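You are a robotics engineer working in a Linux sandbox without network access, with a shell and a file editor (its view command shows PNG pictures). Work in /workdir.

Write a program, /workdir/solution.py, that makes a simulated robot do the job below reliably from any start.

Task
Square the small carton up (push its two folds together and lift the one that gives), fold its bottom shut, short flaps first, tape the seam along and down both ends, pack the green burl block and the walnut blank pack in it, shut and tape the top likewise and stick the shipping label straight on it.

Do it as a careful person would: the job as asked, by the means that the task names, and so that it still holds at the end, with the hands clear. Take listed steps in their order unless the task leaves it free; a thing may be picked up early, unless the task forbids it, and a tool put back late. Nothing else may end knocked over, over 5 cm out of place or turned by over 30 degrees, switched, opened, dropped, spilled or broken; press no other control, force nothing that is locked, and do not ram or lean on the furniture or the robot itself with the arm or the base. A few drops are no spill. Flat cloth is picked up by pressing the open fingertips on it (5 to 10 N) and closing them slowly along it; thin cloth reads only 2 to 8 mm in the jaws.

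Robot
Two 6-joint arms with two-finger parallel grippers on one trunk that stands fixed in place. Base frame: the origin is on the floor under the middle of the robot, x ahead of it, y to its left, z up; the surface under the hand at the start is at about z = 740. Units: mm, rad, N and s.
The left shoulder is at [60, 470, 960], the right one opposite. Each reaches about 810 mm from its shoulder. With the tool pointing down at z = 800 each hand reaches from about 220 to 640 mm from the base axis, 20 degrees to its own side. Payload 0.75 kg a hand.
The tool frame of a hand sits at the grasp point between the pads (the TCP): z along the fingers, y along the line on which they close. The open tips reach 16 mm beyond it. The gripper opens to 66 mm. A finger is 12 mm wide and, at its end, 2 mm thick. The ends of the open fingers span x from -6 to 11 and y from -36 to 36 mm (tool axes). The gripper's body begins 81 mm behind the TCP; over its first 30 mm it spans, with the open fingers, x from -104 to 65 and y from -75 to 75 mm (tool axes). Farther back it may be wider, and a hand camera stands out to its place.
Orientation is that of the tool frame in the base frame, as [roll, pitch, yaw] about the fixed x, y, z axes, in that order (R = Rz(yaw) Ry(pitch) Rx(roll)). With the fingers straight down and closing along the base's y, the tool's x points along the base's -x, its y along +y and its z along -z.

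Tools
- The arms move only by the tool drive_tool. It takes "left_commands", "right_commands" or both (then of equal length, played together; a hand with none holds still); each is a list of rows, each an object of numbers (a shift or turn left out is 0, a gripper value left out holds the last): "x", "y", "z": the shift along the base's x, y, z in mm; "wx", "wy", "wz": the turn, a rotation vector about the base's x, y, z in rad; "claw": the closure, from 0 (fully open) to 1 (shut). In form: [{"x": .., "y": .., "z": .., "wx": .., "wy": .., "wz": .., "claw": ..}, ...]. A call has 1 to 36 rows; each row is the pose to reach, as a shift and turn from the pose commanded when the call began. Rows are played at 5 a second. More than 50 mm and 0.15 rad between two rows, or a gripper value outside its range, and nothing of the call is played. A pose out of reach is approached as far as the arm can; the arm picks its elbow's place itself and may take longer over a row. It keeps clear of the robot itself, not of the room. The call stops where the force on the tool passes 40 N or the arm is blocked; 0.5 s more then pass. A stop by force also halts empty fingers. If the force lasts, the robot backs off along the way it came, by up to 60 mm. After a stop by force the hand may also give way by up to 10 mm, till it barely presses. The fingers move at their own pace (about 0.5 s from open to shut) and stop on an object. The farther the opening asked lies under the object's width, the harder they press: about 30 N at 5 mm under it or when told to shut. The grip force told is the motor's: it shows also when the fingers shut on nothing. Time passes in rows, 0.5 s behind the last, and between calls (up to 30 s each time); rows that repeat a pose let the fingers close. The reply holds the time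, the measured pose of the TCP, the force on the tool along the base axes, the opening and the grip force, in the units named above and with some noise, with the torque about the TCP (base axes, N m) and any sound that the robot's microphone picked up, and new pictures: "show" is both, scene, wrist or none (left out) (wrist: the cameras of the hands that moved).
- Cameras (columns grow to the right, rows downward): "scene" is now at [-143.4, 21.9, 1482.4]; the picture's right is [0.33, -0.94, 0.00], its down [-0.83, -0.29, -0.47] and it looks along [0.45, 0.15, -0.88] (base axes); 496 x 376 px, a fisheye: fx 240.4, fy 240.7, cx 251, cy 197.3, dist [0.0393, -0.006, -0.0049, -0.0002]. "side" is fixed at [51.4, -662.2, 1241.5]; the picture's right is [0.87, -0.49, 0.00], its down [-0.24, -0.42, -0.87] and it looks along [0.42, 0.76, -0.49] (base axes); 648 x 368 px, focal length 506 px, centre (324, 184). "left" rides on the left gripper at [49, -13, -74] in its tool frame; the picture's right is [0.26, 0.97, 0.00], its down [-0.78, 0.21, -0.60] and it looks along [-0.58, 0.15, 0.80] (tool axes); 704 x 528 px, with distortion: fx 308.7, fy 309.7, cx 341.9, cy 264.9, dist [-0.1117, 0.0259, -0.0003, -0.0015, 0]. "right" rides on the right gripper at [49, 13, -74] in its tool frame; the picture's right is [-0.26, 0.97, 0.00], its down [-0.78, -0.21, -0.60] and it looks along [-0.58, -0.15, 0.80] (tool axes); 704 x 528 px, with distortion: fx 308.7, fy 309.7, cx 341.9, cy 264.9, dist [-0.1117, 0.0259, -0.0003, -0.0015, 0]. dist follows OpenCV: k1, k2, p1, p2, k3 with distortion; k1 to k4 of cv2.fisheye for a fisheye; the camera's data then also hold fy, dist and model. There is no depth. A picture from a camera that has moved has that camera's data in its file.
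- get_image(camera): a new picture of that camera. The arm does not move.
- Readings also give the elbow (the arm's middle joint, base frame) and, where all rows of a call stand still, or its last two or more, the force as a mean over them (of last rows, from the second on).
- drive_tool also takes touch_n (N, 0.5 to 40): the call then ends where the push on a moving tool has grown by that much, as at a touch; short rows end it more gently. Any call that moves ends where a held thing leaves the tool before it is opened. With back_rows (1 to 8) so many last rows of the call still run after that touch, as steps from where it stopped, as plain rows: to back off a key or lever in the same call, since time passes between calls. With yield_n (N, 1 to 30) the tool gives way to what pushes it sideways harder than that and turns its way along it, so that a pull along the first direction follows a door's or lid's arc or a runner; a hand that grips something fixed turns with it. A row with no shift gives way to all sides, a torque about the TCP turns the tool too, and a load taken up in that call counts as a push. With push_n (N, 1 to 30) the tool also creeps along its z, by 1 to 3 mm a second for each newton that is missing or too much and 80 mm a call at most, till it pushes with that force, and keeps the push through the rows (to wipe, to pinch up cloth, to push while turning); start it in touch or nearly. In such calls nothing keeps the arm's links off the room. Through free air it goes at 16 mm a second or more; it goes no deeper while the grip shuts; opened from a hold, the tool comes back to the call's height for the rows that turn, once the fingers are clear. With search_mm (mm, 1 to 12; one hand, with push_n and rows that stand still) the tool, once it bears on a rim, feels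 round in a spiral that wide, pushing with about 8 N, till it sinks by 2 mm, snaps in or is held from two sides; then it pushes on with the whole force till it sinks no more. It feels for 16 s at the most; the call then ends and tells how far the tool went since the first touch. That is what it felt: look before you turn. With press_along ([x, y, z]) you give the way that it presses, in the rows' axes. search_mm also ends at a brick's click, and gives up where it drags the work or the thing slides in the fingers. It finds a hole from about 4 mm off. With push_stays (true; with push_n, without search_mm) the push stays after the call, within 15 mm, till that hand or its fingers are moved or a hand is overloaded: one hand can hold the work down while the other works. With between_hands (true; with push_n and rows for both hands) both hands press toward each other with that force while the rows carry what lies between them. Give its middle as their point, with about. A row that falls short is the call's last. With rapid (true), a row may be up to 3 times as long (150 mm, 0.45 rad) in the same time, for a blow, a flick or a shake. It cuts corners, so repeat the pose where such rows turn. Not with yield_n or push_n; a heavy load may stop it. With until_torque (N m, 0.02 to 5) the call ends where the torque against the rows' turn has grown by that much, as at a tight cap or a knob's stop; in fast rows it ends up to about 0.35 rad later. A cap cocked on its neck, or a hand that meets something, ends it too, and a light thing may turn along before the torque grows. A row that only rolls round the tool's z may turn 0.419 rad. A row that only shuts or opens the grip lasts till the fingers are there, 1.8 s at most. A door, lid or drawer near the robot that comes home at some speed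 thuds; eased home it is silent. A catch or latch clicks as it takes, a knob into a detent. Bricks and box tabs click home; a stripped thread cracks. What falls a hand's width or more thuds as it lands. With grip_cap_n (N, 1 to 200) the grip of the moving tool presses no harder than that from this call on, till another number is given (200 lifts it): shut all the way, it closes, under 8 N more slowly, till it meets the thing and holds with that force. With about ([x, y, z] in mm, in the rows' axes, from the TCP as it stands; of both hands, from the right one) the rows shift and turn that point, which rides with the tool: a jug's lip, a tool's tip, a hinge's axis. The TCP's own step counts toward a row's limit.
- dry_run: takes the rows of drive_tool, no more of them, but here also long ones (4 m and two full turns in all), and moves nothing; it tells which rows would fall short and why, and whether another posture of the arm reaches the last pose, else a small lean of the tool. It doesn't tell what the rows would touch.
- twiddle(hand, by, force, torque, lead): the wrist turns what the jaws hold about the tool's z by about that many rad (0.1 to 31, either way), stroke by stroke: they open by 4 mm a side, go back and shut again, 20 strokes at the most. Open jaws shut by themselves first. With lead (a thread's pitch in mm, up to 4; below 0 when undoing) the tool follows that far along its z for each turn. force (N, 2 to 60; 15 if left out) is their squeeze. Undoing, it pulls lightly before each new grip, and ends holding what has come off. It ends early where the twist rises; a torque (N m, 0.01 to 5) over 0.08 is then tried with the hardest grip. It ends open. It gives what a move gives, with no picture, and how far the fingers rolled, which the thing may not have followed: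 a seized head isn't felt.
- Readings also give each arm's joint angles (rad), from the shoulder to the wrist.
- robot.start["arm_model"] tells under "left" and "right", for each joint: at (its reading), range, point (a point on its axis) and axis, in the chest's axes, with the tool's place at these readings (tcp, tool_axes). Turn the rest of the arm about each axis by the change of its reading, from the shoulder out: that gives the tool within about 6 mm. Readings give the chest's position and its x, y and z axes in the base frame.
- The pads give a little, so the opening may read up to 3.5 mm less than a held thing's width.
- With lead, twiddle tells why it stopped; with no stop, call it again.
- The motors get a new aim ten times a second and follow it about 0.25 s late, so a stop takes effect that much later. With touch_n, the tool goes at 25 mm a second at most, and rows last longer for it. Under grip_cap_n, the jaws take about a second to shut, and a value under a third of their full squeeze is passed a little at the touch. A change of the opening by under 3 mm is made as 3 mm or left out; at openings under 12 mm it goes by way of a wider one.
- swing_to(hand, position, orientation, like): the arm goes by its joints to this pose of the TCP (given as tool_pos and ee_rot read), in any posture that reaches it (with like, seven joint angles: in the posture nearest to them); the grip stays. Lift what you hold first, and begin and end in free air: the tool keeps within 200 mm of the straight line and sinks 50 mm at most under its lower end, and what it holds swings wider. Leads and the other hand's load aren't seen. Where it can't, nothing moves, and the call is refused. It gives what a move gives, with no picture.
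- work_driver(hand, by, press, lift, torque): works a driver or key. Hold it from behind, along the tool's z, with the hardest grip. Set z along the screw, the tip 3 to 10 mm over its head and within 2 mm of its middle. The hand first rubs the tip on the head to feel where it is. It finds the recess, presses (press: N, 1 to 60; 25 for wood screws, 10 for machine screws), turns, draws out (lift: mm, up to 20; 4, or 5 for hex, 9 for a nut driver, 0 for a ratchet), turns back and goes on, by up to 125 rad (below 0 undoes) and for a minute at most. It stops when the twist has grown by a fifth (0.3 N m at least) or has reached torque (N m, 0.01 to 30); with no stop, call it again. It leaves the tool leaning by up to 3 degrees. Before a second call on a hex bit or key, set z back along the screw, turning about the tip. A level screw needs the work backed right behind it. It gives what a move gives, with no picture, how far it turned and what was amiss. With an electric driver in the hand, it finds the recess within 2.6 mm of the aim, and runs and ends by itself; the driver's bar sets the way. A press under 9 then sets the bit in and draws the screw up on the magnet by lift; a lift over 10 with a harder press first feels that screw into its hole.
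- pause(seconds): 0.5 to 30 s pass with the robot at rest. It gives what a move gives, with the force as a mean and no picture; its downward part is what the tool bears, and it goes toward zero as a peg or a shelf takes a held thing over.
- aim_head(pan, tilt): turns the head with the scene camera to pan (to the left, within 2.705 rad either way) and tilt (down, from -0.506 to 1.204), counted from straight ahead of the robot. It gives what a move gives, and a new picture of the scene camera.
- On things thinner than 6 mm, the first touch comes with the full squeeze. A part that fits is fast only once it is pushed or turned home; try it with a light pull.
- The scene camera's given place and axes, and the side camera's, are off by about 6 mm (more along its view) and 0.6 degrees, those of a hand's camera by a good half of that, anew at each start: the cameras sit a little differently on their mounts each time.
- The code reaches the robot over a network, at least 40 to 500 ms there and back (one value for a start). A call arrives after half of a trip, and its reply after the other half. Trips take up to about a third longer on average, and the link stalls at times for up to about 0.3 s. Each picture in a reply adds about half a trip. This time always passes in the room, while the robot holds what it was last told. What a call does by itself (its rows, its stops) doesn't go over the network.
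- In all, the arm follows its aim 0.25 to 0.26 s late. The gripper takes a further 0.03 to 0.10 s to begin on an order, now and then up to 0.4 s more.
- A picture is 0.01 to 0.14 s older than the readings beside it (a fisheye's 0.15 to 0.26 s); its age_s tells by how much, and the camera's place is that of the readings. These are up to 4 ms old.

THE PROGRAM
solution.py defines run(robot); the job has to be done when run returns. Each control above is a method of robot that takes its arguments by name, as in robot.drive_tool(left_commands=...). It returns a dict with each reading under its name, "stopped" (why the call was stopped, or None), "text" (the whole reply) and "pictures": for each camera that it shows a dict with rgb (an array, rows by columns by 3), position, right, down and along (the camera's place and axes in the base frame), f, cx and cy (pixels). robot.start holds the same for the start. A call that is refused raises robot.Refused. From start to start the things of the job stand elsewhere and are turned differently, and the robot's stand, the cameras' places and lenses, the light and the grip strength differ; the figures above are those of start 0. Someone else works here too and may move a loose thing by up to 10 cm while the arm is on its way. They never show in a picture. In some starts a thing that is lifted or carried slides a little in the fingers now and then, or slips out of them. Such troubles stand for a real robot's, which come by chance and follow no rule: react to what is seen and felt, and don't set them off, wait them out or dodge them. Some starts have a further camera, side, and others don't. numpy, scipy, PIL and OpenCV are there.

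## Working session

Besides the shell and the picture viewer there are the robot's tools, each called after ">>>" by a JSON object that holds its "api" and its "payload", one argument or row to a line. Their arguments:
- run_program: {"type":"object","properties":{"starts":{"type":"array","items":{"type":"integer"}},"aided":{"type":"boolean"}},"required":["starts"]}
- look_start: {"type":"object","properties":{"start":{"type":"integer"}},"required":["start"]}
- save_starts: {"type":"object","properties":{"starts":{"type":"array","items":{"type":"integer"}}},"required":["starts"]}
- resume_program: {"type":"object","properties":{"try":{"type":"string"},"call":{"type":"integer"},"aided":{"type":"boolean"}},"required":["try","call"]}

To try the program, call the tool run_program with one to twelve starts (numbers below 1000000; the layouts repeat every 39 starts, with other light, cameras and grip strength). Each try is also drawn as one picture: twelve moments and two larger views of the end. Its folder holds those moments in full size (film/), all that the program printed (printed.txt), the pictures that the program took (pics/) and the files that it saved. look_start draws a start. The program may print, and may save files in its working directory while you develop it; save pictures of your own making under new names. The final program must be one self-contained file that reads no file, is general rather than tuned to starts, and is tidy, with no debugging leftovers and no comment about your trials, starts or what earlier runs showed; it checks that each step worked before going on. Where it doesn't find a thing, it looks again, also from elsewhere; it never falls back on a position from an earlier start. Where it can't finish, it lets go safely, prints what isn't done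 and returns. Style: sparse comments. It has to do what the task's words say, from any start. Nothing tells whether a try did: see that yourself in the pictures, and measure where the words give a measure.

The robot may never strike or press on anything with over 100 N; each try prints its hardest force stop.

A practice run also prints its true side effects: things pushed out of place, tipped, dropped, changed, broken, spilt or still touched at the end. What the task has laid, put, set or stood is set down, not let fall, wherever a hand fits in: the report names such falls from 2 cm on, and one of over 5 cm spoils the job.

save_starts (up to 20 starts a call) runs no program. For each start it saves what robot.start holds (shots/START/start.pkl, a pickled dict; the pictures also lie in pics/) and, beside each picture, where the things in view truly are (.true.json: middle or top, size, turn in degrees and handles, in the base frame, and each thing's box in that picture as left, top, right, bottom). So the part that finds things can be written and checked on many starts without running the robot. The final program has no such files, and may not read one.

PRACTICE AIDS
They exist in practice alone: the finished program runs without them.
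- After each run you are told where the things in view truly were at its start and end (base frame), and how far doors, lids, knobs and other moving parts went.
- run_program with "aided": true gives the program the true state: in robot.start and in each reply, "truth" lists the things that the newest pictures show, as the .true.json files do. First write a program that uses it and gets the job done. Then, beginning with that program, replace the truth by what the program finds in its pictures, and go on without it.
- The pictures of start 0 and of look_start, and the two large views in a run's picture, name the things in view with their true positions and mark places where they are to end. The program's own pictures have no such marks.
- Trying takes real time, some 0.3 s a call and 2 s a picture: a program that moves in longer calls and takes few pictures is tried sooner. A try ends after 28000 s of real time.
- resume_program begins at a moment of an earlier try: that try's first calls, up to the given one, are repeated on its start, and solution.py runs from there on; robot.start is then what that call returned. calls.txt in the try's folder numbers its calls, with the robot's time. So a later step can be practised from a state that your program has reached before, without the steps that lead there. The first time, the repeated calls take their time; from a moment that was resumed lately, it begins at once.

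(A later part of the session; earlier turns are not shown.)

```bash
cd /workdir && cat src/a_core.py src/b_robot.py src/c_carton.py
```

```text
import math
import re
from contextlib import suppress
from itertools import product

import cv2
import numpy as np
from scipy import ndimage
from scipy.optimize import least_squares
from scipy.spatial.transform import Rotation

X, Y, Z = np.eye(3)
DOWN = np.diag([-1.0, 1.0, -1.0])


class Failed(Exception):
    pass


def vec(*a):
    return np.array(a, float)


def unit(v):
    return np.asarray(v, float) / np.linalg.norm(v)


def rot(axis, deg):
    return Rotation.from_rotvec(unit(axis) * math.radians(deg)).as_matrix()


def rotvec(R):
    return Rotation.from_matrix(R).as_rotvec()


def from_rotvec(w):
    return Rotation.from_rotvec(w).as_matrix()


def pose(p=(0, 0, 0), R=np.eye(3)):
    T = np.eye(4)
    T[:3, :3], T[:3, 3] = R, p
    return T


def inv(T):
    return pose(-T[:3, :3].T @ T[:3, 3], T[:3, :3].T)


def apply(T, p):
    return np.asarray(p, float) @ T[:3, :3].T + T[:3, 3]


def shifted(T, d):
    return pose(T[:3, 3] + d, T[:3, :3])


def blend(A, B, s):
    w = rotvec(B[:3, :3] @ A[:3, :3].T)
    return pose(A[:3, 3] + s * (B[:3, 3] - A[:3, 3]), from_rotvec(s * w) @ A[:3, :3])


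def gap(A, B):
    return np.linalg.norm(B[:3, 3] - A[:3, 3]), np.linalg.norm(rotvec(B[:3, :3] @ A[:3, :3].T))


def aim(z, x):
    """Tool axes with the fingers along z and the camera's side as near to x as can be."""
    z = unit(z)
    y = unit(np.cross(z, x))
    return np.column_stack([np.cross(y, z), y, z])


def ry(a):
    c, s = math.cos(a), math.sin(a)
    return np.array([[c, 0, s], [0, 1, 0], [-s, 0, c]])


def rz(a):
    c, s = math.cos(a), math.sin(a)
    return np.array([[c, -s, 0], [s, c, 0], [0, 0, 1]])


def placed(x, y, z, yaw):
    return pose((x, y, z), rz(math.radians(yaw)))


def heading(T):
    return math.degrees(math.atan2(T[1, 0], T[0, 0]))


def outside(points, T, half):
    """How far points lie outside a box; below zero inside it."""
    e = np.abs(apply(inv(T), points)) - half
    return np.linalg.norm(np.maximum(e, 0), axis=-1) + np.minimum(e.max(-1), 0)


UPPER, CRANK, FORE, HAND = 305.9, 0.196, 300.0, 199.8
Q_LOW = vec(-3.05, -1.81, 0.035, -3.05, -1.83, -3.05)
Q_HIGH = vec(3.05, 1.22, 3.10, 3.05, 2.19, 3.05)
SIGN = {"left": -1, "right": 1}
# How far each arm's six joints and its shoulder are from where the robot believes them; calibration fills this in.
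AS_READ = np.zeros(9)
errors = dict.fromkeys(SIGN, AS_READ)


def shoulder(side):
    return vec(60, -470 * SIGN[side], 960)


def forward(side, q, joints=False, error=None):
    s, error = SIGN[side], errors[side] if error is None else error
    q = q + error[:6]
    R = rz(s * q[0])
    elbow = shoulder(side) + error[6:] + R @ ry(q[1] + CRANK) @ Z * UPPER
    R = R @ ry(q[1] + q[2])
    wrist = elbow + R[:, 2] * FORE
    R = R @ rz(s * q[3]) @ ry(q[4]) @ rz(s * q[5])
    T = pose(wrist + R[:, 2] * HAND, R)
    return (T, elbow, wrist) if joints else T


def inverse(side, T, error=None):
    """The joint sets, elbow up, that put the tool at T, whatever the joints' ranges."""
    s, error = SIGN[side], errors[side] if error is None else error
    w = T[:3, 3] - T[:3, 2] * HAND - shoulder(side) - error[6:]
    c = (w @ w - UPPER ** 2 - FORE ** 2) / (2 * UPPER * FORE)
    if abs(c) >= 1:
        return []
    bend = math.acos(c)
    waist = math.atan2(w[1], w[0])
    q1 = math.atan2(math.hypot(w[0], w[1]), w[2]) - math.atan2(FORE * math.sin(bend), UPPER + FORE * c) - CRANK
    q2 = bend + CRANK
    M = (rz(waist) @ ry(q1 + q2)).T @ T[:3, :3]
    out = []
    for k in (1, -1):
        q3 = math.atan2(k * M[1, 2], k * M[0, 2])
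        q5 = math.atan2(k * M[2, 1], -k * M[2, 0])
        out.append(vec(s * waist, q1, q2, s * q3, k * math.acos(np.clip(M[2, 2], -1, 1)), s * q5) - error[:6])
    return out


def nearest(side, T, q, error=None):
    """The joints that follow on from q when the tool goes to T."""
    sets = inverse(side, T, error)
    for p in sets:
        p[[3, 5]] = q[[3, 5]] + (p[[3, 5]] - q[[3, 5]] + math.pi) % (2 * math.pi) - math.pi
    return min(sets, key=lambda p: np.abs(p - q).sum()) if sets else None


def margin(q):
    return min((q - Q_LOW).min(), (Q_HIGH - q).min(), q[2] - CRANK - 0.15, q[4] - 0.1)


def finely(poses):
    fine = poses[:1]
    for A, B in zip(poses, poses[1:]):
        n = math.ceil(max(gap(A, B)[0] / 40, gap(A, B)[1] / 0.15, 1))
        fine += [blend(A, B, (k + 1) / n) for k in range(n)]
    return fine


def follow(side, poses, q):
    """The joints along a path that begins at q, or None where it leaves the arm's reach."""
    way = []
    for T in finely(poses):
        q = nearest(side, T, q)
        if q is None:
            return None
        way.append(q)
    return np.array(way)


def ease(side, poses):
    """How far a path stays from the joints' ends and from a straight wrist, and the joints to begin it with."""
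    sets = inverse(side, poses[0])
    way = follow(side, poses, sets[0]) if sets else None
    if way is None:
        return -9.0, None
    return min(0.3, *map(margin, way), 0.8 - np.abs(np.diff(way, axis=0)).max(initial=0)), way[0]


def posture(side, *poses):
    score, q = ease(side, list(poses))
    if score < -0.08:
        raise Failed(f"the {side} hand can't reach {poses[-1][:3, 3].round()}")
    return q


class Camera:
    def __init__(self, picture):
        self.rgb = picture["rgb"]
        self.T = pose(picture["position"], np.column_stack([picture[k] for k in ("right", "down", "along")]))
        u, _, vt = np.linalg.svd(self.T[:3, :3])
        self.T[:3, :3] = u @ vt
        self.K = np.array([[picture["f"], 0, picture["cx"]], [0, picture.get("fy", picture["f"]), picture["cy"]], [0, 0, 1.0]])
        self.fisheye = picture.get("model") == "fisheye"
        self.dist = np.array(picture.get("dist", np.zeros(5)), float)

    def pixels(self, p):
        """Pixels of points given in the camera's own frame."""
        z = np.maximum(p[..., 2], 1e-3)
        x, y = p[..., 0] / z, p[..., 1] / z
        r2 = x * x + y * y
        d = self.dist
        if self.fisheye:
            r = np.sqrt(r2) + 1e-9
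            t = np.arctan(r)
            k = t * (1 + d[0] * t ** 2 + d[1] * t ** 4 + d[2] * t ** 6 + d[3] * t ** 8) / r
            u, v = x * k, y * k
        else:
            m = np.minimum(r2, 3.0)
            k = 1 + d[0] * m + d[1] * m ** 2 + d[4] * m ** 3
            u = x * k + 2 * d[2] * x * y + d[3] * (m + 2 * np.minimum(x * x, 3))
            v = y * k + d[2] * (m + 2 * np.minimum(y * y, 3)) + 2 * d[3] * x * y
        return np.stack([self.K[0, 0] * u + self.K[0, 2], self.K[1, 1] * v + self.K[1, 2]], -1)

    def project(self, p):
        return self.pixels(apply(inv(self.T), p))


STIFFNESS = vec(90, 207, 225, 75, 140, 18)
SAG = vec(0, 10, 10.5, 0, 0, 0) / 1000
PLAY = vec(4.5, 6.5, 7, 5, 3.5, 4) / 1000
NO_FORCE = np.zeros(3)
CLUTTER = 815.0
HULL = np.array([(0, s * y, z, r) for s in (1, -1) for y, z, r in ((33, 8, 9), (40, -35, 16), (60, -96, 20), (20, -96, 25))]
                + [(50, 0, -78, 20), (-82, 0, -115, 28), (-40, 0, -125, 20), (0, 0, -140, 35), (0, 0, -195, 40)], float)


def row(base, T, claw):
    d = T[:3, 3] - base[:3, 3]
    w = rotvec(T[:3, :3] @ base[:3, :3].T)
    out = dict(zip(("x", "y", "z", "wx", "wy", "wz"), map(float, (*d, *w))))
    if claw is not None:
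        out["claw"] = float(claw)
    return out


def along_path(poses, p):
    """The pose on a path that lies nearest to the point p."""
    best = []
    for A, B in zip(poses, poses[1:]):
        d = B[:3, 3] - A[:3, 3]
        best.append(blend(A, B, np.clip((p - A[:3, 3]) @ d / max(d @ d, 1e-9), 0, 1)))
    return min(best, key=lambda T: np.linalg.norm(T[:3, 3] - p))


class Arm:
    """goal is where the tool is meant to be; cmd is what the soft joints are told so that it gets there."""

    def __init__(self, rig, side):
        self.rig, self.side = rig, side
        self.effort, self.trend, self.lost = NO_FORCE, np.zeros(6), True
        self.carry()
        self.cmd, self.goal = self.felt_command(), self.read

    def carry(self, weight=0.0, middle=(0, 0, 0), point=(0, 0, 0), balls=()):
        """What the hand holds: its weight, its middle, the point where efforts act and balls round it (tool frame)."""
        self.weight, self.points = weight, np.array([middle, point], float)
        self.hull = np.vstack([HULL, *balls])

    def joints_at(self, raw):
        rough = np.delete(np.array(self.rig.last[self.side + "_joint angles"], float), 2)
        q = nearest(self.side, raw, rough, AS_READ)
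        return rough if q is None else q

    def balls(self, q):
        T, elbow, wrist = forward(self.side, q, True)
        arm = [wrist + s * (elbow - wrist) for s in (0.2, 0.4, 0.6)]
        return np.vstack([apply(T, self.hull[:, :3]), arm]), np.append(self.hull[:, 3], [35] * 3)

    @property
    def raw(self):
        r = self.rig.last
        return pose(r[self.side + "_tool_pos"], Rotation.from_euler("xyz", r[self.side + "_ee_rot"]).as_matrix())

    @property
    def q(self):
        return self.joints_at(self.raw)

    @property
    def read(self):
        return forward(self.side, self.q)

    @property
    def opening(self):
        return self.rig.last[self.side + "_finger_gap"]

    @property
    def force(self):
        return np.array(self.rig.last[self.side + "_contact_force"], float)

    @property
    def moment(self):
        return np.array(self.rig.last[self.side + "_moment"], float) * 1000

    def away(self, *shifts):
        """Poses at these shifts from the goal, cut short where the arm doesn't reach so far."""
        def reached(T):
            q = nearest(self.side, T, self.q)
            return q is not None and margin(q) > 0

        cuts = ((1, 1, 1), (0.5, 0.5, 1), (0, 0, 1), (0, 0, 0.6), (0, 0, 0.3))
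        return [next(filter(reached, (shifted(self.goal, np.multiply(d, cut)) for cut in cuts)), self.goal) for d in shifts]

    def command(self, q, effort, trend):
        loads, torque = np.array([Z * self.weight, effort]), 0
        if loads.any():
            p = apply(forward(self.side, q), self.points)
            torque = vec(*(np.sum((apply(forward(self.side, q + d), self.points) - p) * loads) * 10 for d in np.eye(6) * 1e-4))
        return forward(self.side, q - SAG + PLAY * trend + torque / STIFFNESS, error=AS_READ)

    def felt_command(self):
        return self.command(self.q, -self.force - Z * self.weight, 0)

    def gave_up(self, cmd):
        """After lagging far behind, the robot drops its command; the motors' force tells whether it has."""
        felt, told = (self.felt_command() - self.raw)[:3, 3], (cmd - self.raw)[:3, 3]
        return math.hypot(*told[:2]) > 18 and felt[:2] @ told[:2] < 0.35 * told[:2] @ told[:2]

    def commands(self, steps):
        q, out = nearest(self.side, self.goal, self.q), []
        q = self.q if q is None else q
        for T, effort in steps:
            new = nearest(self.side, T, q)
            if new is None or margin(new) < -0.05:
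                raise Failed(f"the {self.side} hand can't reach {T[:3, 3].round()}")
            self.trend, q = np.clip(self.trend + (new - q) / 0.004, -1, 1), new
            out.append(self.command(q, effort, self.trend))
        return out


class Rig:
    def __init__(self, robot):
        self.robot, self.last = robot, robot.start
        errors.update(left=AS_READ, right=AS_READ)
        self.left, self.right = Arm(self, "left"), Arm(self, "right")
        self.obstacles, self.sounds = {}, []

    def call(self, name, **args):
        try:
            reply = getattr(self.robot, name)(**args)
        except self.robot.Refused as why:
            raise Failed(f"{name} was refused: {why}")
        if "left_tool_pos" in reply:
            self.last = reply
        self.sounds += [str(v) for k, v in reply.items() if "heard" in k]
        return reply

    def play(self, commands, gaps, **options):
        """Send lists of commanded poses of equal length; returns why it was stopped, or None."""
        arms = list(commands)
        rows = {a: [] for a in arms}
        for i in range(len(commands[arms[0]])):
            at = {a: rows[a][-1] if rows[a] else a.cmd for a in arms}
            n = max(1, *(math.ceil(max(d / 49, w / 0.147)) for d, w in (gap(at[a], commands[a][i]) for a in arms)))
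            for a in arms:
                rows[a] += [blend(at[a], commands[a][i], (k + 1) / n) for k in range(n)]
        total = len(rows[arms[0]])
        size = math.ceil(total / math.ceil(total / 36))
        claws = {a: 1 - g / 66 for a, g in gaps.items() if g is not None}
        lists = {a.side + "_commands": [row(a.cmd, T, claws.get(a)) for T in rows[a][:size]] for a in arms}
        reply = self.call("drive_tool", **lists, **options)
        stop = reply["stopped"] or ""
        for a in arms:
            played = [a.cmd] + rows[a][:size]
            short = any(key.startswith(a.side + " hand") and "reach" in key for key in reply)
            if "row's line" in stop:
                a.cmd, a.lost = along_path(played, a.raw[:3, 3]), True
            elif stop or short or a.gave_up(played[-1]):
                a.cmd, a.lost = a.felt_command(), True
            else:
                a.cmd = played[-1]
        if stop and "row's line" not in stop:
            for a in {self.left, self.right} - set(arms):
                told, a.cmd, a.lost = a.cmd, a.felt_command(), True
                if a.effort.any() and "left the tool" in stop:
                    self.play({a: [told]}, {})
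        if "left the tool" in stop:
            for a in arms:
                if a.weight and a.opening < 12:
                    a.carry()
                    return f"the {a.side} hand lost what it held"
            size, stop = int(re.search(r"\d+", stop)[0]), ""
        if stop or size == total:
            return stop
        return self.play({a: rows[a][size:] for a in arms}, gaps, **options)

    def drive(self, paths, gaps={}, efforts={}, speed=150.0, spin=0.6, hold=0, **options):
        """Take the tools through lists of poses while they exert forces (one for all poses, or one for each).

        Returns whether it ended at a touch that was asked for."""
        arms = list(paths)
        steps = {a: [] for a in arms}
        at = {a: (a.goal, a.effort) for a in arms}
        for i in range(len(paths[arms[0]])):
            to = {a: (paths[a][i], np.broadcast_to(efforts.get(a, NO_FORCE), (len(paths[a]), 3))[i]) for a in arms}
            n = 1
            for a in arms:
                d, w = gap(at[a][0], to[a][0])
                ramp = np.linalg.norm(to[a][1] - at[a][1]) / 4
                n = max(n, math.ceil(max(d / min(speed / 5, 40), w / min(spin / 5, 0.125), ramp) - 1e-6))
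            for a in arms:
                steps[a] += [(blend(at[a][0], to[a][0], s), at[a][1] + s * (to[a][1] - at[a][1])) for s in np.arange(1, n + 1) / n]
            at = to
        commands = {a: a.commands(steps[a] + steps[a][-1:] * hold) for a in arms}
        stop = self.play(commands, gaps, **options)
        for a in arms:
            a.goal, a.effort = (a.read, NO_FORCE) if stop else at[a]
        if stop and "as much as was asked" not in stop:
            raise Failed(stop)
        return bool(stop)

    def go(self, arm, *poses, opening=None, effort=NO_FORCE, **options):
        return self.drive({arm: list(poses) or [arm.goal]}, {arm: opening}, {arm: effort}, **options)

    def trim(self, arm, T, axes=(1, 1, 1), **options):
        """Go to T as closely as the joints' friction allows."""
        error = np.zeros(3)
        for _ in range(4):
            self.go(arm, shifted(T, error), **options)
            miss = (T - arm.read)[:3, 3] * axes
            if np.abs(miss).max() < 0.7:
                break
            error += 0.8 * miss

    def seat(self, goals, effort, short=6.0, also=NO_FORCE):
        """Go to these poses and press there, wherever the surface turns out to be; returns the shifts from the poses."""
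        way = unit(effort)
        depths = {a: -short for a in goals}
        for _ in range(6):
            self.drive({a: [shifted(T, depths[a] * way)] for a, T in goals.items()}, efforts={a: effort + also for a in goals}, speed=50)
            slacks = {a: (apply(a.read, a.points[1]) - apply(a.goal, a.points[1])) @ way for a in goals}
            note('     slack', *('%.1f+%.1f F %s' % (depths[a], slacks[a], I(a.force)) for a in goals))
            if max(map(abs, slacks.values())) < 1.5:
                break
            depths = {a: depths[a] + np.clip(slacks[a], -8, 8) for a in goals}
        return [a.goal[:3, 3] - T[:3, 3] for a, T in goals.items()]

    def room(self, arm, q, others):
        """The distances of an arm from the things on the table, from each obstacle and from other balls."""
        p, r = arm.balls(q)
        out = [p[:, 2] - CLUTTER] + [outside(p, *box) for box in self.obstacles.values()]
        out += [(np.linalg.norm(p[:, None] - c, axis=2) - s).min(1) for c, s in others]
        return (np.array(out) - r).min(1)

    def route(self, arm, start, end, others):
        """Joints from start to end; the hand rises and draws in at either end as far as it must to pass clear."""
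        legs = []
        for q in (start, end):
            T = forward(arm.side, q)
            home = unit((shoulder(arm.side) + 150 * X - T[:3, 3]) * (1, 1, 0))
            steps = ((0, 0), (50, 0), (40, 70), (110, 60), (110, 160), (190, 160))
            ways = [follow(arm.side, [T, shifted(T, up * Z + min(up, back) / 3 * home), shifted(T, up * Z + back * home)], q) for up, back in steps]
            legs.append([w if k else w[:1] for k, w in enumerate(ways) if w is not None and (k == 0 or min(map(margin, w)) > 0)])
        wanted = np.minimum(np.minimum(self.room(arm, start, others), self.room(arm, end, others)) - 3, 25)
        best = (-np.inf, None)
        for _, i, j in sorted((i + j, i, j) for i in range(len(legs[0])) for j in range(len(legs[1]))):
            out, back = legs[0][i], legs[1][j][::-1]
            n = math.ceil(np.abs(back[0] - out[-1]).max() / 0.12) + 1
            way = np.vstack([out, np.linspace(out[-1], back[0], n + 1)[1:-1], back])
            best = max(best, (min((self.room(arm, q, others) - wanted).min() for q in way), way), key=lambda b: b[0])
            if best[0] >= 0:
                break
        return best[1]

    def travel(self, targets, gaps={}):
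        """Go to poses in free air, or to given joint angles."""
        starts = {a: nearest(a.side, a.goal, a.q) for a in (self.left, self.right)}
        ends = {**starts, **{a: T if np.ndim(T) == 1 else posture(a.side, T) for a, T in targets.items()}}
        ways = {a: self.route(a, starts[a], ends[a], [b.balls(q[b]) for q in (starts, ends) for b in q if b is not a]) for a in targets}
        n = max(len(w) for w in ways.values())
        paths = {a: [forward(a.side, w[min(i, len(w) - 1)]) for i in range(1, n)] for a, w in ways.items()}
        self.drive(paths, gaps, speed=200.0)
        for a in targets:
            if a.lost or gap(a.read, a.goal)[0] > 16:
                self.swing(a, a.goal)

    def swing(self, arm, T, like=None):
        q = nearest(arm.side, T, arm.q if like is None else like)
        if q is None:
            raise Failed(f"the {arm.side} hand can't reach {T[:3, 3].round()}")
        arm.trend = np.clip((q - arm.q) / 0.004, -1, 1)
        cmd = arm.command(q, NO_FORCE, arm.trend)
        reply = self.call("swing_to", hand=arm.side, position=[float(a) for a in cmd[:3, 3]],
                          orientation=[float(a) for a in Rotation.from_matrix(cmd[:3, :3]).as_euler("xyz")],
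                          like=[float(a) for a in np.insert(q, 2, 0)])
        arm.effort, arm.lost = NO_FORCE, bool(reply["stopped"])
        arm.cmd, arm.goal = (arm.felt_command(), arm.read) if arm.lost else (cmd, T)
        if arm.lost:
            raise Failed(reply["stopped"])

    def picture(self, name):
        return self.robot.get_image(camera=name)["pictures"][name]


TABLE = 740.0
LONG, SHORT, DEEP, FLAP, CARD = 220.0, 150.0, 101.0, 76.0, 3.6
LYING = np.array([[0, 0, 1], [1, 0, 0], [0, 1, 0.0]])


def panels(angle=90.0, upper=(0, 0, 0, 0), lower=(0, 0, 0, 0)):
    """Pose and half sizes of the walls, the upper and the lower flaps, each four in the order -y, +x, +y, -x.

    The carton's frame has x along the seam and z along the tube; a panel's z points outward."""
    a = math.radians(angle)
    d = vec(-math.cos(a), math.sin(a), 0) * SHORT / 2
    corners = [-X * LONG / 2 - d, X * LONG / 2 - d, X * LONG / 2 + d, -X * LONG / 2 + d]
    walls, flaps = [], {1: [], -1: []}
    for i in range(4):
        p, q = corners[i], corners[(i + 1) % 4]
        along, half = unit(q - p), np.linalg.norm(q - p) / 2
        out, reach = np.cross(along, Z), DEEP / 2 - CARD * (i % 2)
        walls.append((pose((p + q) / 2 + out * CARD / 2, np.column_stack([along, Z, out])), vec(half, reach, CARD / 2)))
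        for s, bends in ((1, upper), (-1, lower)):
            b = math.radians(bends[i])
            up, face = s * Z * math.cos(b) - out * math.sin(b), out * math.cos(b) + s * Z * math.sin(b)
            middle = (p + q) / 2 + s * Z * reach + up * FLAP / 2 + face * CARD / 2
            flaps[s].append((pose(middle, np.column_stack([np.cross(up, face), up, face])), vec(half - 3, FLAP / 2, CARD / 2)))
    return walls + flaps[1] + flaps[-1]


class Carton:
    """It lies on a long wall, stands on its open flaps, or stands on its shut bottom.

    The state holds x, y, yaw, the walls' angle, a rise and the four upper flaps' angles."""

    def __init__(self, stance, state):
        self.stance, self.state = stance, np.array(state, float)
        x, y, self.yaw, self.angle, rise = self.state[:5]
        self.flaps = self.state[5:]
        self.base = placed(x, y, TABLE + rise, self.yaw)
        a = math.radians(self.angle)
        self.frame = self.base @ {"lying": pose((0, -SHORT / 2 * math.cos(a), CARD + SHORT / 2 * math.sin(a)), LYING),
                                  "on flaps": pose((FLAP + DEEP / 2) * Z), "on bottom": pose((CARD + DEEP / 2) * Z)}[stance]
        self.rim = shifted(self.frame, DEEP / 2 * Z)
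        self.lower = np.full(4, 90.0 if stance == "on bottom" else 0.0)
        self.panels = [(self.frame @ T, half) for T, half in panels(self.angle, self.flaps, self.lower)]

    @staticmethod
    def at(stance, T, flaps=(0, 0, 0, 0), angle=90):
        return Carton(stance, (*T[:2, 3], heading(T), angle, 0, *flaps))

    def bounds(self):
        p = apply(inv(self.base), np.vstack([apply(T, CORNERS * half) for T, half in self.panels]))
        return self.base @ pose((p.max(0) + p.min(0)) / 2), (p.max(0) - p.min(0)) / 2

    def edges(self):
        edges, weights = [], []
        for i, (T, (hx, hy, _)) in enumerate(self.panels[:8 if self.stance == "on bottom" else 12]):
            n, wall = 4 if i % 2 else 6, i < 4
            edges.append(rectangle(T, hx + CARD / 2 * wall, hy + CARD / 2 * wall, (n, 3, n, 0) if wall else (0, 2, n, 2)))
            if wall:
                weights += [abs(self.lower[i]) > 15] * n + [1] * 3 + [abs(self.flaps[i]) > 15] * n
            else:
                weights += [0.6] * 2 + [1] * n + [0.6] * 2
        return np.vstack(edges), np.array(weights, float), [(T, vec(hx - 2, hy - 2 + 2 * (i < 4), 0.4)) for i, (T, (hx, hy, _)) in enumerate(self.panels)]
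```

```bash
cd /workdir && cat src/d1_fit.py src/d2_eyes.py
```

```text
STEP = 0.5
CORNERS = np.array([(a, b, c) for a in (-1, 1) for b in (-1, 1) for c in (-1, 1)], float)


def pieces(a, b, n):
    p = np.linspace(a, b, n + 1)
    return np.stack([p[:-1], p[1:]], 1)


def outline(points, counts):
    """Short pieces along a closed polygon; a side with a count of 0 is left out."""
    return np.vstack([pieces(a, b, n) for a, b, n in zip(points, np.roll(points, -1, 0), counts) if n])


def rectangle(T, hx, hy, counts, z=0.0):
    return outline(apply(T, [(-hx, -hy, z), (hx, -hy, z), (hx, hy, z), (-hx, hy, z)]), counts)


def circle(T, centre, r, n):
    a = np.linspace(0, 2 * math.pi, n, endpoint=False)
    return outline(apply(T, np.column_stack([np.cos(a), np.sin(a), 0 * a]) * r * (1 + 3.3 / n ** 2) + centre), [1] * n)


def screened(eye, points, solids):
    """Which points lie behind one of the boxes, each a pose and half sizes."""
    out = np.zeros(len(points), bool)
    for T, half in solids:
        o, p = apply(inv(T), eye), apply(inv(T), points)
        d = p - o + 1e-9
        a, b = (-half - o) / d, (half - o) / d
        enter, leave = np.minimum(a, b).max(1), np.maximum(a, b).min(1)
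        out |= (enter < leave) & (enter < 1 - 4 / np.linalg.norm(d, axis=1))
    return out


class View(Camera):
    """A picture in which models are fitted by their edges."""

    def __init__(self, picture, mount=np.eye(4)):
        super().__init__(picture)
        self.T = self.T @ mount
        self.image = self.rgb.astype(np.float32) / 160
        self.hidden = np.zeros(self.rgb.shape[:2], np.float32)

    def sample(self, image, px, border=0):
        flat = px.reshape(len(px), -1, 2).astype(np.float32)
        out = cv2.remap(image, flat, None, cv2.INTER_LINEAR, borderMode=cv2.BORDER_CONSTANT, borderValue=(border,) * 3)
        return out.reshape(px.shape[:-1] + image.shape[2:])

    def shows(self, points, test):
        """The share of these points, as far as they are in sight, whose colour passes the test."""
        px = self.project(np.reshape(points, (1, -1, 3)))
        seen = self.sample(self.hidden, px, 1) < 0.5
        return np.sum(seen * (test(self.sample(self.image, px)) > 0.3)) / max(seen.sum(), seen.size / 3)

    def responses(self, ends, reach, gate):
        """For each piece, how much of an edge the picture shows at offsets across it (0 to 1), and where it is hidden."""
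        along = ends[:, 1] - ends[:, 0]
        normal = along[:, ::-1] * (1, -1) / (np.linalg.norm(along, axis=1, keepdims=True) + 1e-9)
        offsets = np.arange(-reach - 2, reach + 2 + STEP, STEP)
        px = ends[:, :1, None] + np.linspace(0.06, 0.94, 8)[:, None, None] * along[:, None, None] + offsets[:, None] * normal[:, None, None]
        colour = self.sample(self.image, px).mean(1)
        a, b = colour[:, 2:-6], colour[:, 6:-2]
        rise = np.linalg.norm(b - a, axis=2) + 1e-3
        d = np.log((b + 0.05) / (a + 0.05))
        contrast = np.sqrt(d.mean(2) ** 2 + 9 * d.var(2)) * gate(colour[:, :-8], colour[:, 8:]) / 0.045
        contrast = ndimage.maximum_filter1d(contrast, 3, axis=1) ** 2
        hidden = ndimage.maximum_filter1d(self.sample(self.hidden, px, 1).max(1), 5, axis=1)[:, 4:-4] > 0.3
        return (rise / ndimage.maximum_filter1d(rise, 9, axis=1)) ** 2 * contrast / (contrast + 1), hidden, normal

    def fit(self, model, guess, spread, gate):
        """The parameters near guess at which the model's edges lie on the picture's, and the share of them found.

        model gives pieces of edges (in space, or seen by a camera of its own), their weights and boxes that may hide them."""
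        guess, spread = np.array(guess, float), np.array(spread, float)
        x, rng = guess, np.random.default_rng(0)
        for width, starts in ((1, 8), (0.8, 6), (0.5, 3), (0.25, 2), (0.1, 1)):
            edges, weights, solids = model(x)
            weights = np.broadcast_to(weights, len(edges))
            use = (weights > 0) & ~screened(self.T[:3, 3], edges.mean(1), solids)
            ends = self.project(edges[use])
            slopes = np.stack([self.project(model(x + d)[0][use].mean(1)) - self.project(edges[use].mean(1)) for d in np.diag(spread / 20)], -1) * 20
            reach = int(np.clip(np.percentile(np.linalg.norm(slopes, axis=(1, 2)), 90) * 2.2 * width + 3, 4, 75))
            response, hidden, normal = self.responses(ends, reach, gate)
            slopes = np.einsum("ni,nij->nj", normal, slopes)
            weight = weights[use] * np.clip(np.linalg.norm(ends[:, 1] - ends[:, 0], axis=1) / 6, 0, 1)
            table = np.where(hidden, 0.3, response) * weight[:, None]
            step = search(table, slopes / STEP, (x - guess) / spread, width, rng, starts)
            x = x + step * spread
        at = np.arange(len(table)), np.clip(np.rint(slopes @ step / STEP + reach / STEP).astype(int), 0, table.shape[1] - 1)
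        shown = weight * ~hidden[at]
        return x, float(ndimage.maximum_filter1d(response, 3, axis=1)[at] @ shown / (shown.sum() + 2))

    def sightings(self, model, T, reach=3):
        """Rows of: a point on an edge of the model, the pixel at which it shows, the edge's normal there and a weight."""
        edges, _, solids = model[0](T)
        edges = edges[~screened(self.T[:3, 3], edges.mean(1), solids)]
        ends, middles = self.project(edges), edges.mean(1)
        response, hidden, normal = self.responses(ends, reach, model[1])
        weight = response.max(1) * ~hidden.any(1) * np.clip(np.linalg.norm(ends[:, 1] - ends[:, 0], axis=1) / 10, 0, 1)
        pixels = self.project(middles) + normal * (response.argmax(1) * STEP - reach)[:, None]
        return np.column_stack([middles, pixels, normal, weight])[weight > 0.3]

    def misses(self, T, sightings):
        """By how many pixels a camera at T would see these edges elsewhere."""
        return ((self.pixels(apply(inv(T), sightings[:, :3])) - sightings[:, 3:5]) * sightings[:, 5:7]).sum(1) * sightings[:, 7]

    def locate(self, model, T, spread, pivot=np.zeros(3)):
        """The nudge that brings the camera to where it sees the model at T as the picture shows it."""
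        return self.fit(lambda x: model[0](self.T @ inv(nudged(self.T, x, pivot)) @ T), np.zeros(6), spread, model[1])


def nudged(T, x, pivot=np.zeros(3)):
    """T shifted along and turned (in degrees) about its own axes through this point."""
    return T @ pose(pivot + x[:3], from_rotvec(np.radians(x[3:6]))) @ pose(-pivot)


def search(table, slopes, offset, width, rng, starts):
    """The step that moves all rows of the table onto their highest values, found by narrowing down random tries."""
    n, size = table.shape
    rows = np.arange(n) * size

    def scores(tries, blur):
        smooth = ndimage.gaussian_filter1d(ndimage.maximum_filter1d(table, 1 + 2 * int(blur / 2), axis=1), max(blur / 2, 0.6), axis=1).ravel()
        d = np.clip(tries @ slopes.T + size // 2, 0, size - 1.001)
        i = d.astype(int)
        return (smooth[rows + i] * (1 + i - d) + smooth[rows + i + 1] * (d - i)).sum(1) - 0.25 * ((tries + offset) ** 2).sum(1)

    def narrow(mean, root):
        for _ in range(12):
            tries = mean + rng.standard_normal((500, len(mean))) @ root.T
            best = tries[np.argsort(scores(tries, np.median(np.linalg.norm(slopes @ root, axis=1)) * 0.25))[-40:]]
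            mean, root = best.mean(0), np.linalg.cholesky(np.cov(best.T).reshape(root.shape) + 0.12 * root @ root.T)
        return mean

    ends = np.array([narrow(rng.standard_normal(len(offset)) * width * (k > 0), np.eye(len(offset)) * width * (0.7 if k else 1.2)) for k in range(starts)])
    return ends[scores(ends, 2).argmax()]


def tint(colour):
    """Red and blue against green, whatever the brightness."""
    c = np.log(colour + 0.05)
    return np.stack([c[..., 0] - c[..., 1], c[..., 2] - c[..., 1]], -1)


def like(colour, wanted, width):
    return np.exp(-0.5 * ((tint(colour) - wanted) ** 2).sum(-1) / width ** 2)


PLATFORM = np.array([(-242, -605, 833), (178, -605, 833), (178, 605, 833), (-242, 605, 833)], float)
WOOD, GREY, RED, ORANGE = vec(0, 0), vec(-0.18, 0.31), vec(0.83, 0.13), vec(0.26, -0.57)
BLOCKS = {"green burl block": (vec(120, 45, 34), vec(-0.75, -0.03), 0.2), "walnut blank pack": (vec(130, 44, 22), vec(0.23, -0.11), 0.07)}
LABEL, LABEL_Z = vec(114, 76), 815.0
ROLL, ROLLER, ROLLER_R = vec(39, 8, 29), vec(141.5, -50.5, 29), 12.0
CELL = 4.0
ARM_SPREAD = vec(*np.radians([1, 1, 1, 3, 3, 3]), 8, 8, 5)


def grid(us, vs):
    return np.array([(u, v) for u in us for v in vs], float)


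def ring(centre, r):
    a = np.linspace(0, 2 * math.pi, 10, endpoint=False)
    return np.column_stack([np.cos(a), np.sin(a)]) * r + centre


def on(T, points, z=0.0):
    return apply(T, np.column_stack([points, np.full(len(points), z)]))


def orange(colour):
    return like(colour, ORANGE, 0.2)


def white(colour):
    return like(colour, GREY, 0.15) * np.clip((colour.mean(-1) - 1.05) / 0.25, 0, 1)


def match(view, z, area, turns, marks, pad=70):
    """The place and turn at which a pattern shows best in a level plane, and how well (0 to 1).

    A mark holds a map over the picture, the points where it is high and those where it is low."""
    xs, ys = (np.arange(a - pad * CELL, b + pad * CELL, CELL) for a, b in area)
    px = view.project(np.stack([*np.meshgrid(xs, ys, indexing="ij"), np.full((len(xs), len(ys)), z)], -1))
    maps = [view.sample(m.astype(np.float32), px) for m, _, _ in marks]
    best = (-1.0,)
    for yaw in turns:
        def mean(m, points):
            cells = np.rint(np.reshape(points, (-1, 2)) @ rz(math.radians(yaw))[:2, :2].T / CELL).astype(int) + pad
            return sum(m[i:i + len(xs) - 2 * pad, j:j + len(ys) - 2 * pad] for i, j in cells) / max(len(cells), 1)

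        score = np.prod([np.clip(mean(m, high) - mean(m, low), 0, 1) + 0.1 for m, (_, high, low) in zip(maps, marks)], 0)
        i, j = np.unravel_index(score.argmax(), score.shape)
        best = max(best, (score[i, j] ** (1 / len(marks)) - 0.1, xs[i + pad], ys[j + pad], yaw))
    return best[1:], best[0]


def find_table_edge(view):
    xs, ys = np.arange(200, 400, 2.0), np.arange(-600, 200, 10.0)
    colour = np.median(view.sample(view.image, view.project(np.stack([*np.meshgrid(xs, ys, indexing="ij"), np.full((len(xs), len(ys)), TABLE)], -1))), 1)
    return xs[np.argmax((like(colour, WOOD, 0.1) > 0.5) & (colour.mean(1) > 0.78))]


def block_model(name):
    """A model is a pair: what gives its edges at a pose, and what tells whether two colours may meet at one."""
    size, shade, width = BLOCKS[name]
    hx, hy, h = size / (2, 2, 1)

    def edges(T):
        posts = [pieces(*apply(T, [(s * hx, t * hy, 0), (s * hx, t * hy, h)]), 1) for s, t in grid((-1, 1), (-1, 1))]
        return np.vstack([rectangle(T, hx, hy, (5, 2, 5, 2), z) for z in (0, h)] + posts), 1, [(T @ pose(h / 2 * Z), size / 2 - 1)]

    def gate(a, b):
        return np.max([like(a, shade, width * 1.5), like(b, shade, width * 1.5), np.abs(like(a, WOOD, 0.1) - like(b, WOOD, 0.1))], 0) * 0.5

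    return edges, gate


def label_model():
    return lambda T: (rectangle(T, *LABEL / 2, (6, 4, 6, 4)), 1, []), lambda a, b: np.clip(white(b) - white(a), 0, 1) * 0.3


def gun_model():
    def edges(T):
        roll, hub = [circle(T, ROLL + z * Z, 54, 12) for z in (-24, 24)], circle(T, ROLL + 25 * Z, 38, 10)
        handle = [rectangle(T @ pose((-87, -17, 29)), 66, 11, (4, 0, 4, 1), z) for z in (-12, 12)]
        solids = [(T @ pose(ROLL, rot(Z, t)), vec(49, 19, 23)) for t in (0, 45, 90, 135)] + [(T @ pose((-87, -17, 29)), vec(65, 10, 11))]
        return np.vstack([*roll, hub, *handle]), 1, solids

    return edges, lambda a, b: np.max([like(c, shade, 0.2) for c in (a, b) for shade in (RED, ORANGE)], 0) * 0.3


def card_colour(a, b):
    return np.maximum(like(a, WOOD, 0.12), like(b, WOOD, 0.12))


def seam_model():
    def edges(T):
        return np.vstack([rectangle(T @ pose((0, s * FLAP / 2, CARD)), LONG / 2 - 3, FLAP / 2 - 0.5, (12, 6, 12, 6)) for s in (1, -1)]), 1, []

    return edges, lambda a, b: like(b, WOOD, 0.12) * np.clip(b.mean(-1) * 3 - 1.6, 0, 1)


def flat_model():
    hx, left, right = DEEP / 2 + FLAP, LONG / 2, -LONG / 2 - SHORT
    half = np.array([(DEEP / 2, right, 12), (DEEP / 2, right + 3, 12), (hx, right + 3, 12), (hx, left - SHORT, 12),
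                     (hx, left - SHORT, CARD), (hx, left - 3, CARD), (hx, left - 3, 7), (DEEP / 2, left - 3, 7), (DEEP / 2, left, 7)])
    counts = [0, 3, 8, 0, 5, 0, 3, 0]
    edges = outline(np.vstack([half, half[::-1] * (-1, 1, 1)]), counts + [4] + counts[::-1] + [4])
    return lambda T: (apply(T, edges), 1, []), lambda a, b: like(b, WOOD, 0.1) * (b.mean(-1) > a.mean(-1)) * 1.5


def finger_model(side):
    """The outline of the open fingers as the hand's own camera sees it."""
    lines = [(((x, 33 * s, -40), (-2, 33 * s, 12)), ((10.2, 38 * s, 10), (16, 52 * s, -20))) for s, x in ((SIGN[side], -5.7), (-SIGN[side], -13.1))]
    edges = np.vstack([pieces(*line, 6) for pair in lines for line in pair])
    return lambda T: (apply(T, edges), 1, []), lambda a, b: (np.minimum(a, b).mean(-1) < 0.45) * (np.maximum(a, b).mean(-1) > 0.4) * 0.3


def fit_level(view, model, guess, z, least, spread=(5, 5, 5)):
    x, found = view.fit(lambda x: model[0](placed(*x[:2], z, x[2])), guess, spread, model[1])
    return placed(*x[:2], z, x[2]) if found > least else None


def find_block(view, name, floor, area=((200, 640), (-350, 520))):
    size, shade, width = BLOCKS[name]
    own, light = like(view.image, shade, width) * (view.image.mean(2) > 0.3), white(view.image)
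    ends = grid(size[0] / 2 - vec(32, 20, 8), (-12, 0, 12))
    guess, score = match(view, floor + size[2], area, range(-90, 90, 10),
                         [(own, ends, []), (own, -ends, []), (light, grid((-10, 0, 10), (-12, 0, 12)), grid((-10, 10), (-34, 34)))], 20)
    return fit_level(view, block_model(name), guess, floor, 0.25) if score > 0.35 else None


def block_seen_at(view, name, A):
    size, shade, width = BLOCKS[name]
    end = grid(size[0] / 2 - vec(22, 14, 6), (-15, 0, 15))
    shares = [view.shows(on(A, s * end, size[2]), lambda colour: like(colour, shade, 1.6 * width) * (like(colour, WOOD, 0.08) < 0.5)) for s in (1, -1)]
    note('   block shows', I(np.array(shares) * 100))
    return min(shares) > 0.6


def find_label(view):
    light = white(view.image)
    dark = like(view.image, GREY, 0.12) * (view.image.mean(2) < 0.9)
    hx, hy = LABEL / 2
    side = grid((-20, 0, 20, 40), (hy + 9,))
    guess, score = match(view, LABEL_Z, ((380, 760), (-200, 450)), range(-70, 71, 5),
                         [(light, grid((-50, -25, 0, 25, 50), (-32, 0, 32)), []), (dark, side, []), (dark, side * (1, -1), []), (dark, grid((hx + 12,), (-25, 0, 25)), [])], 24)
    return fit_level(view, label_model(), guess, LABEL_Z, 0.4) if score > 0.35 else None


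def find_gun(view):
    red, along = like(view.image, RED, 0.25), np.arange(-140, -30, 15)
    guess, score = match(view, TABLE + 48, ((200, 780), (-980, 60)), range(-180, 180, 8),
                         [(red, ring(ROLL[:2], 26), []), (orange(view.image), ring(ROLL[:2], 47), []), (red, grid(along, (-17,)), grid(along, (-45, 11)))], 42)
    return fit_level(view, gun_model(), guess, TABLE, 0.3) if score > 0.35 else None


def gun_seen_at(view, A):
    shares = view.shows(on(A, ring(ROLL[:2], 47), 53), orange), view.shows(on(A, ring(ROLL[:2], 24), 54), lambda colour: like(colour, RED, 0.3))
    note('   gun shows', I(np.array(shares) * 100))
    return min(shares) > 0.6


def tape_shares(view, box):
    """How much of the far end, of the seam and of the near end is seen to be taped."""
    ends = [[(s * (LONG / 2 + CARD), y, z) for y in (-8, 0, 8) for z in (-12, -20, -28, -36)] for s in (1, -1)]
    seam = [(x, y, CARD) for x in range(-100, 101, 10) for y in (-7, 7)]
    return [view.shows(apply(box.rim, points), orange) for points in (ends[0], seam, ends[1])]


def find_flat(view):
    """The frame of the flat carton: under the middle of the wall that lies on the table, y toward the left fold."""
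    woody = like(view.image, WOOD, 0.15) > 0.5
    light = np.where(woody, np.clip(np.log(view.image.mean(2) + 0.01) + 2 * tint(view.image)[..., 0], -0.2, 0.3), 0) * 6
    hx, left, right = DEEP / 2 + FLAP, LONG / 2, -LONG / 2 - SHORT
    xs, ys, band = np.linspace(-hx + 12, hx - 12, 10), np.linspace(right + 12, left - 12, 14), vec(7, 14, 30)
    marks = [(light, grid(part, y - s * band), grid(part, y + s * band)) for y, s in ((left, 1), (right, -1)) for part in np.split(xs, 2)]
    marks += [(light, grid(hx - band, ys), grid(hx + band, ys)), (light, grid(2.5 * band - hx, ys), grid(-hx - band, ys))]
    guess, score = match(view, TABLE + 7, ((280, 600), (-400, 120)), np.arange(-60, 61, 2.5), marks, 82)
    return fit_level(view, flat_model(), guess, TABLE, 0.4, (5, 5, 2)) if score > 0.2 else None


def find_carton(view, box, spread=(16, 16, 6), walls=8, flaps=8):
    """The carton near its expected state, and how well its edges were found."""
    spread = np.concatenate([spread, [walls, 1], np.broadcast_to(flaps, 4)])
    x, found = view.fit(lambda x: Carton(box.stance, x).edges(), box.state, spread, card_colour)
    box = Carton(box.stance, x)
    return box, found + (0.15 * tape_shares(view, box)[1] if box.flaps.min() > 70 else 0)


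def fit_free(view, model, A, pivot):
    """Where a thing at A seems to be for a hand, whose fingers and camera are not quite where they are read."""
    x, found = view.fit(lambda x: model[0](nudged(A, x, vec(*pivot))), np.zeros(6), (10, 10, 7, 3, 3, 4), model[1])
    note('   close', x, '%.2f' % found)
    return nudged(A, x, vec(*pivot)) if found > 0.4 else None


def drum(T, centre, r, eye, n):
    """The outline of a 48 mm wide drum on the gun as it is seen from eye."""
    d = apply(inv(T), eye) - centre
    a = math.atan2(d[1], d[0]) + np.linspace(-1, 1, n + 1) * math.acos(r / np.linalg.norm(d[:2]))
    arc = centre + r * np.column_stack([np.cos(a), np.sin(a), 0 * a])
    return outline(apply(T, np.vstack([arc - 24 * Z, arc[::-1] + 24 * Z])), ([1] * n + [4]) * 2)


def sight_gun(view, T, box):
    """The pose of the held gun, which is expected at T."""
    eye, solid = view.T[:3, 3], [(box.frame, vec(LONG, SHORT, DEEP + 2 * CARD) / 2)]

    def model(x):
        W = nudged(T, x, ROLLER)
        edges = np.vstack([drum(W, ROLL, 54, eye, 8), drum(W, ROLLER, ROLLER_R, eye, 3), *(pieces(*apply(W, [(78, -32, z), (130, -58, z)]), 3) for z in (5, 53))])
        return edges, np.ones(len(edges)), solid + [(W @ pose(ROLL), vec(38, 38, 22)), (W @ pose((104, -42, 29), rot(Z, -27)), vec(36, 1, 22))]

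    def cover(x):
        W = nudged(T, x, ROLLER)
        inner, outer = (view.sample(tape, view.project(apply(W, [[(u, -50, z) for u in range(20, 150, 12) for z in zs]]))).mean() for zs in ((10, 29, 48), (-4, 62)))
        return inner - outer

    tape = orange(view.image).astype(np.float32)
    start = max((vec(u, 0, z, 0, turn, 0) for u in range(-30, 31, 10) for z in range(-60, 61, 6) for turn in range(-20, 21, 5)), key=cover)
    x, found = view.fit(model, start * (0.5, 1, 1, 1, 1, 1), (12, 4, 5, 1.5, 4, 1.5), lambda a, b: np.abs(like(a, ORANGE, 0.25) - like(b, ORANGE, 0.25)) * 0.5)
    return nudged(T, x * (1, 0, 1, 0, 1, 0), ROLLER) if found > 0.4 else None


def table_shade(view):
    spots = on(np.eye(4), grid(range(310, 540, 8), range(-700, 200, 8)), TABLE)
    colours = view.sample(view.image, view.project(spots[None]))[0]
    return np.median(colours[colours.mean(1) > 0.6 * np.percentile(colours.mean(1), 90)], 0)


class Eyes:
    def __init__(self, rig):
        self.rig, self.mount, self.head_known = rig, np.eye(4), False
        views = {arm: View(rig.picture(arm.side)) for arm in (rig.left, rig.right)}
        self.shades = {arm.side: table_shade(view) for arm, view in views.items()}
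        self.told_mounts = {arm.side: inv(arm.raw) @ view.T for arm, view in views.items()}
        self.hand_mounts = dict(self.told_mounts)

    def view(self, picture):
        """The picture with its colours measured against the table's and the robot blanked out."""
        view = View(picture, self.mount)
        view.image /= table_shade(view)
        arms = np.zeros(view.hidden.shape, np.uint8)
        for arm in (self.rig.left, self.rig.right):
            _, elbow, wrist = forward(arm.side, arm.q, True)
            p, r = arm.balls(arm.q)
            links = np.vstack([np.linspace(shoulder(arm.side), elbow, 9), np.linspace(elbow, wrist, 9)])
            for c, size in zip(np.vstack([p, links]), np.append(r + 22, [55] * 18)):
                cv2.circle(arms, tuple(map(int, view.project(c))), int(size * view.K[0, 0] / np.linalg.norm(c - view.T[:3, 3])) + 1, 1, -1)
        grey = (tint(view.image)[..., 1] > 0.15) & (view.image.mean(2) < 1.1) | (view.image.mean(2) < 0.25)
        view.hidden = ((arms > 0) & grey | (ndimage.maximum_filter(view.rgb.max(2), 3) < 12)).astype(np.float32)
        if self.head_known:
            cv2.fillPoly(view.hidden, [np.rint(view.project(outline(PLATFORM + 2 * X, (10, 30, 10, 30))[:, 0])).astype(np.int32)], 1)
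        return view

    def hand_view(self, arm):
        """A hand's picture at half size, with its colours measured against the table's and the fingers blanked out."""
        picture = self.rig.picture(arm.side)
        half = {k: picture[k] / 2 - 0.25 * (k[0] == "c") for k in ("f", "fy", "cx", "cy")}
        view = View({**picture, **half, "rgb": cv2.resize(picture["rgb"], None, fx=0.5, fy=0.5, interpolation=cv2.INTER_AREA)})
        view.q = arm.joints_at(view.T @ inv(self.told_mounts[arm.side]))
        view.T = forward(arm.side, view.q) @ self.hand_mounts[arm.side]
        view.image /= self.shades[arm.side]
        dark = (view.image.mean(2) < 0.45) & (like(view.image, GREY / 2, 0.2) > 0.3)
        view.hidden = ndimage.maximum_filter(ndimage.minimum_filter(dark, 7), 7).astype(np.float32)
        return view

    def held_gun(self, T, box):
        """While the left hand holds the flaps down, its camera looks along the seam at the gun."""
        view = self.hand_view(self.rig.left)
        B = fit_free(view, seam_model(), box.rim, -56 * X)
        if B is not None:
            view.T = box.rim @ inv(B) @ view.T
            return sight_gun(view, T, box)

    def calibrate_head(self, picture):
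        """Find how the head camera sits on its mount from the outline of the robot's own platform."""
        view, edges = self.view(picture), outline(PLATFORM, (10, 30, 10, 30))
        shade = np.median(view.sample(view.image, view.project(pieces((100, -300, 833), (100, 300, 833), 30))).reshape(-1, 3), 0)

        def gate(a, b):
            level = np.exp(-(np.log(b.mean(-1) / shade.mean() + 1e-3) / 0.5) ** 4)
            return level * like(b, tint(shade), 0.07) * np.clip((tint(b) - tint(a))[..., 1] / 0.06, 0, 1)

        x, found = view.locate((lambda T: (apply(T, edges), 1, []), gate), np.eye(4), (4, 4, 7, 0.5, 0.5, 0.5))
        self.mount, self.head_known = nudged(self.mount, x), found > 0.6

    def calibrate_arm(self, side, views, marks):
        """Find the errors of an arm and its camera from its views of things at known places, the first of them the flat carton."""
        def tool(view, x):
            return forward(side, view.q, error=x[:9] * ARM_SPREAD) @ pose(R=from_rotvec(x[9:] * 0.006))

        nudges = []
        for view in views:
            hidden, view.hidden = view.hidden, 0 * view.hidden
            nudges.append(view.locate(finger_model(side), forward(side, view.q), (2, 2, 3.5, 0.3, 0.3, 0.3))[0])
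            view.hidden = hidden
        mount, x = nudged(self.hand_mounts[side], np.median(nudges, 0)), np.zeros(12)
        wrist, seen = apply(inv(mount), -HAND * Z), {}
        for view in views:
            nudge, found = view.locate(*marks[0], (7, 7, 7, 3, 3, 3), wrist)
            view.T = nudged(view.T, nudge, wrist)
            if found > 0.5:
                seen[view] = view.sightings(*marks[0], 2)
        for loss in ("soft_l1", "cauchy", "cauchy"):
            x = least_squares(lambda x: np.concatenate([v.misses(tool(v, x) @ mount, s) for v, s in seen.items()] + [x]), x, loss=loss, f_scale=0.7).x
            for view in views:
                view.T = tool(view, x) @ mount
                seen[view] = np.vstack([view.sightings(*mark) for mark in marks])
        agreeing = [np.sum(np.abs(v.misses(v.T, s)) < 0.7) for v, s in seen.items()]
        note('  calibrated', side, np.degrees(x[:6] * ARM_SPREAD[:6]), x[6:9] * ARM_SPREAD[6:], np.median(nudges, 0)[:3], I(agreeing), I([len(s) for s in seen.values()]))
        if sum(n > 15 for n in agreeing) < 3:
            raise Failed(f"the {side} hand's camera doesn't find the carton")
        errors[side], self.hand_mounts[side] = x[:9] * ARM_SPREAD, pose(R=from_rotvec(x[9:] * 0.006)) @ mount
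```

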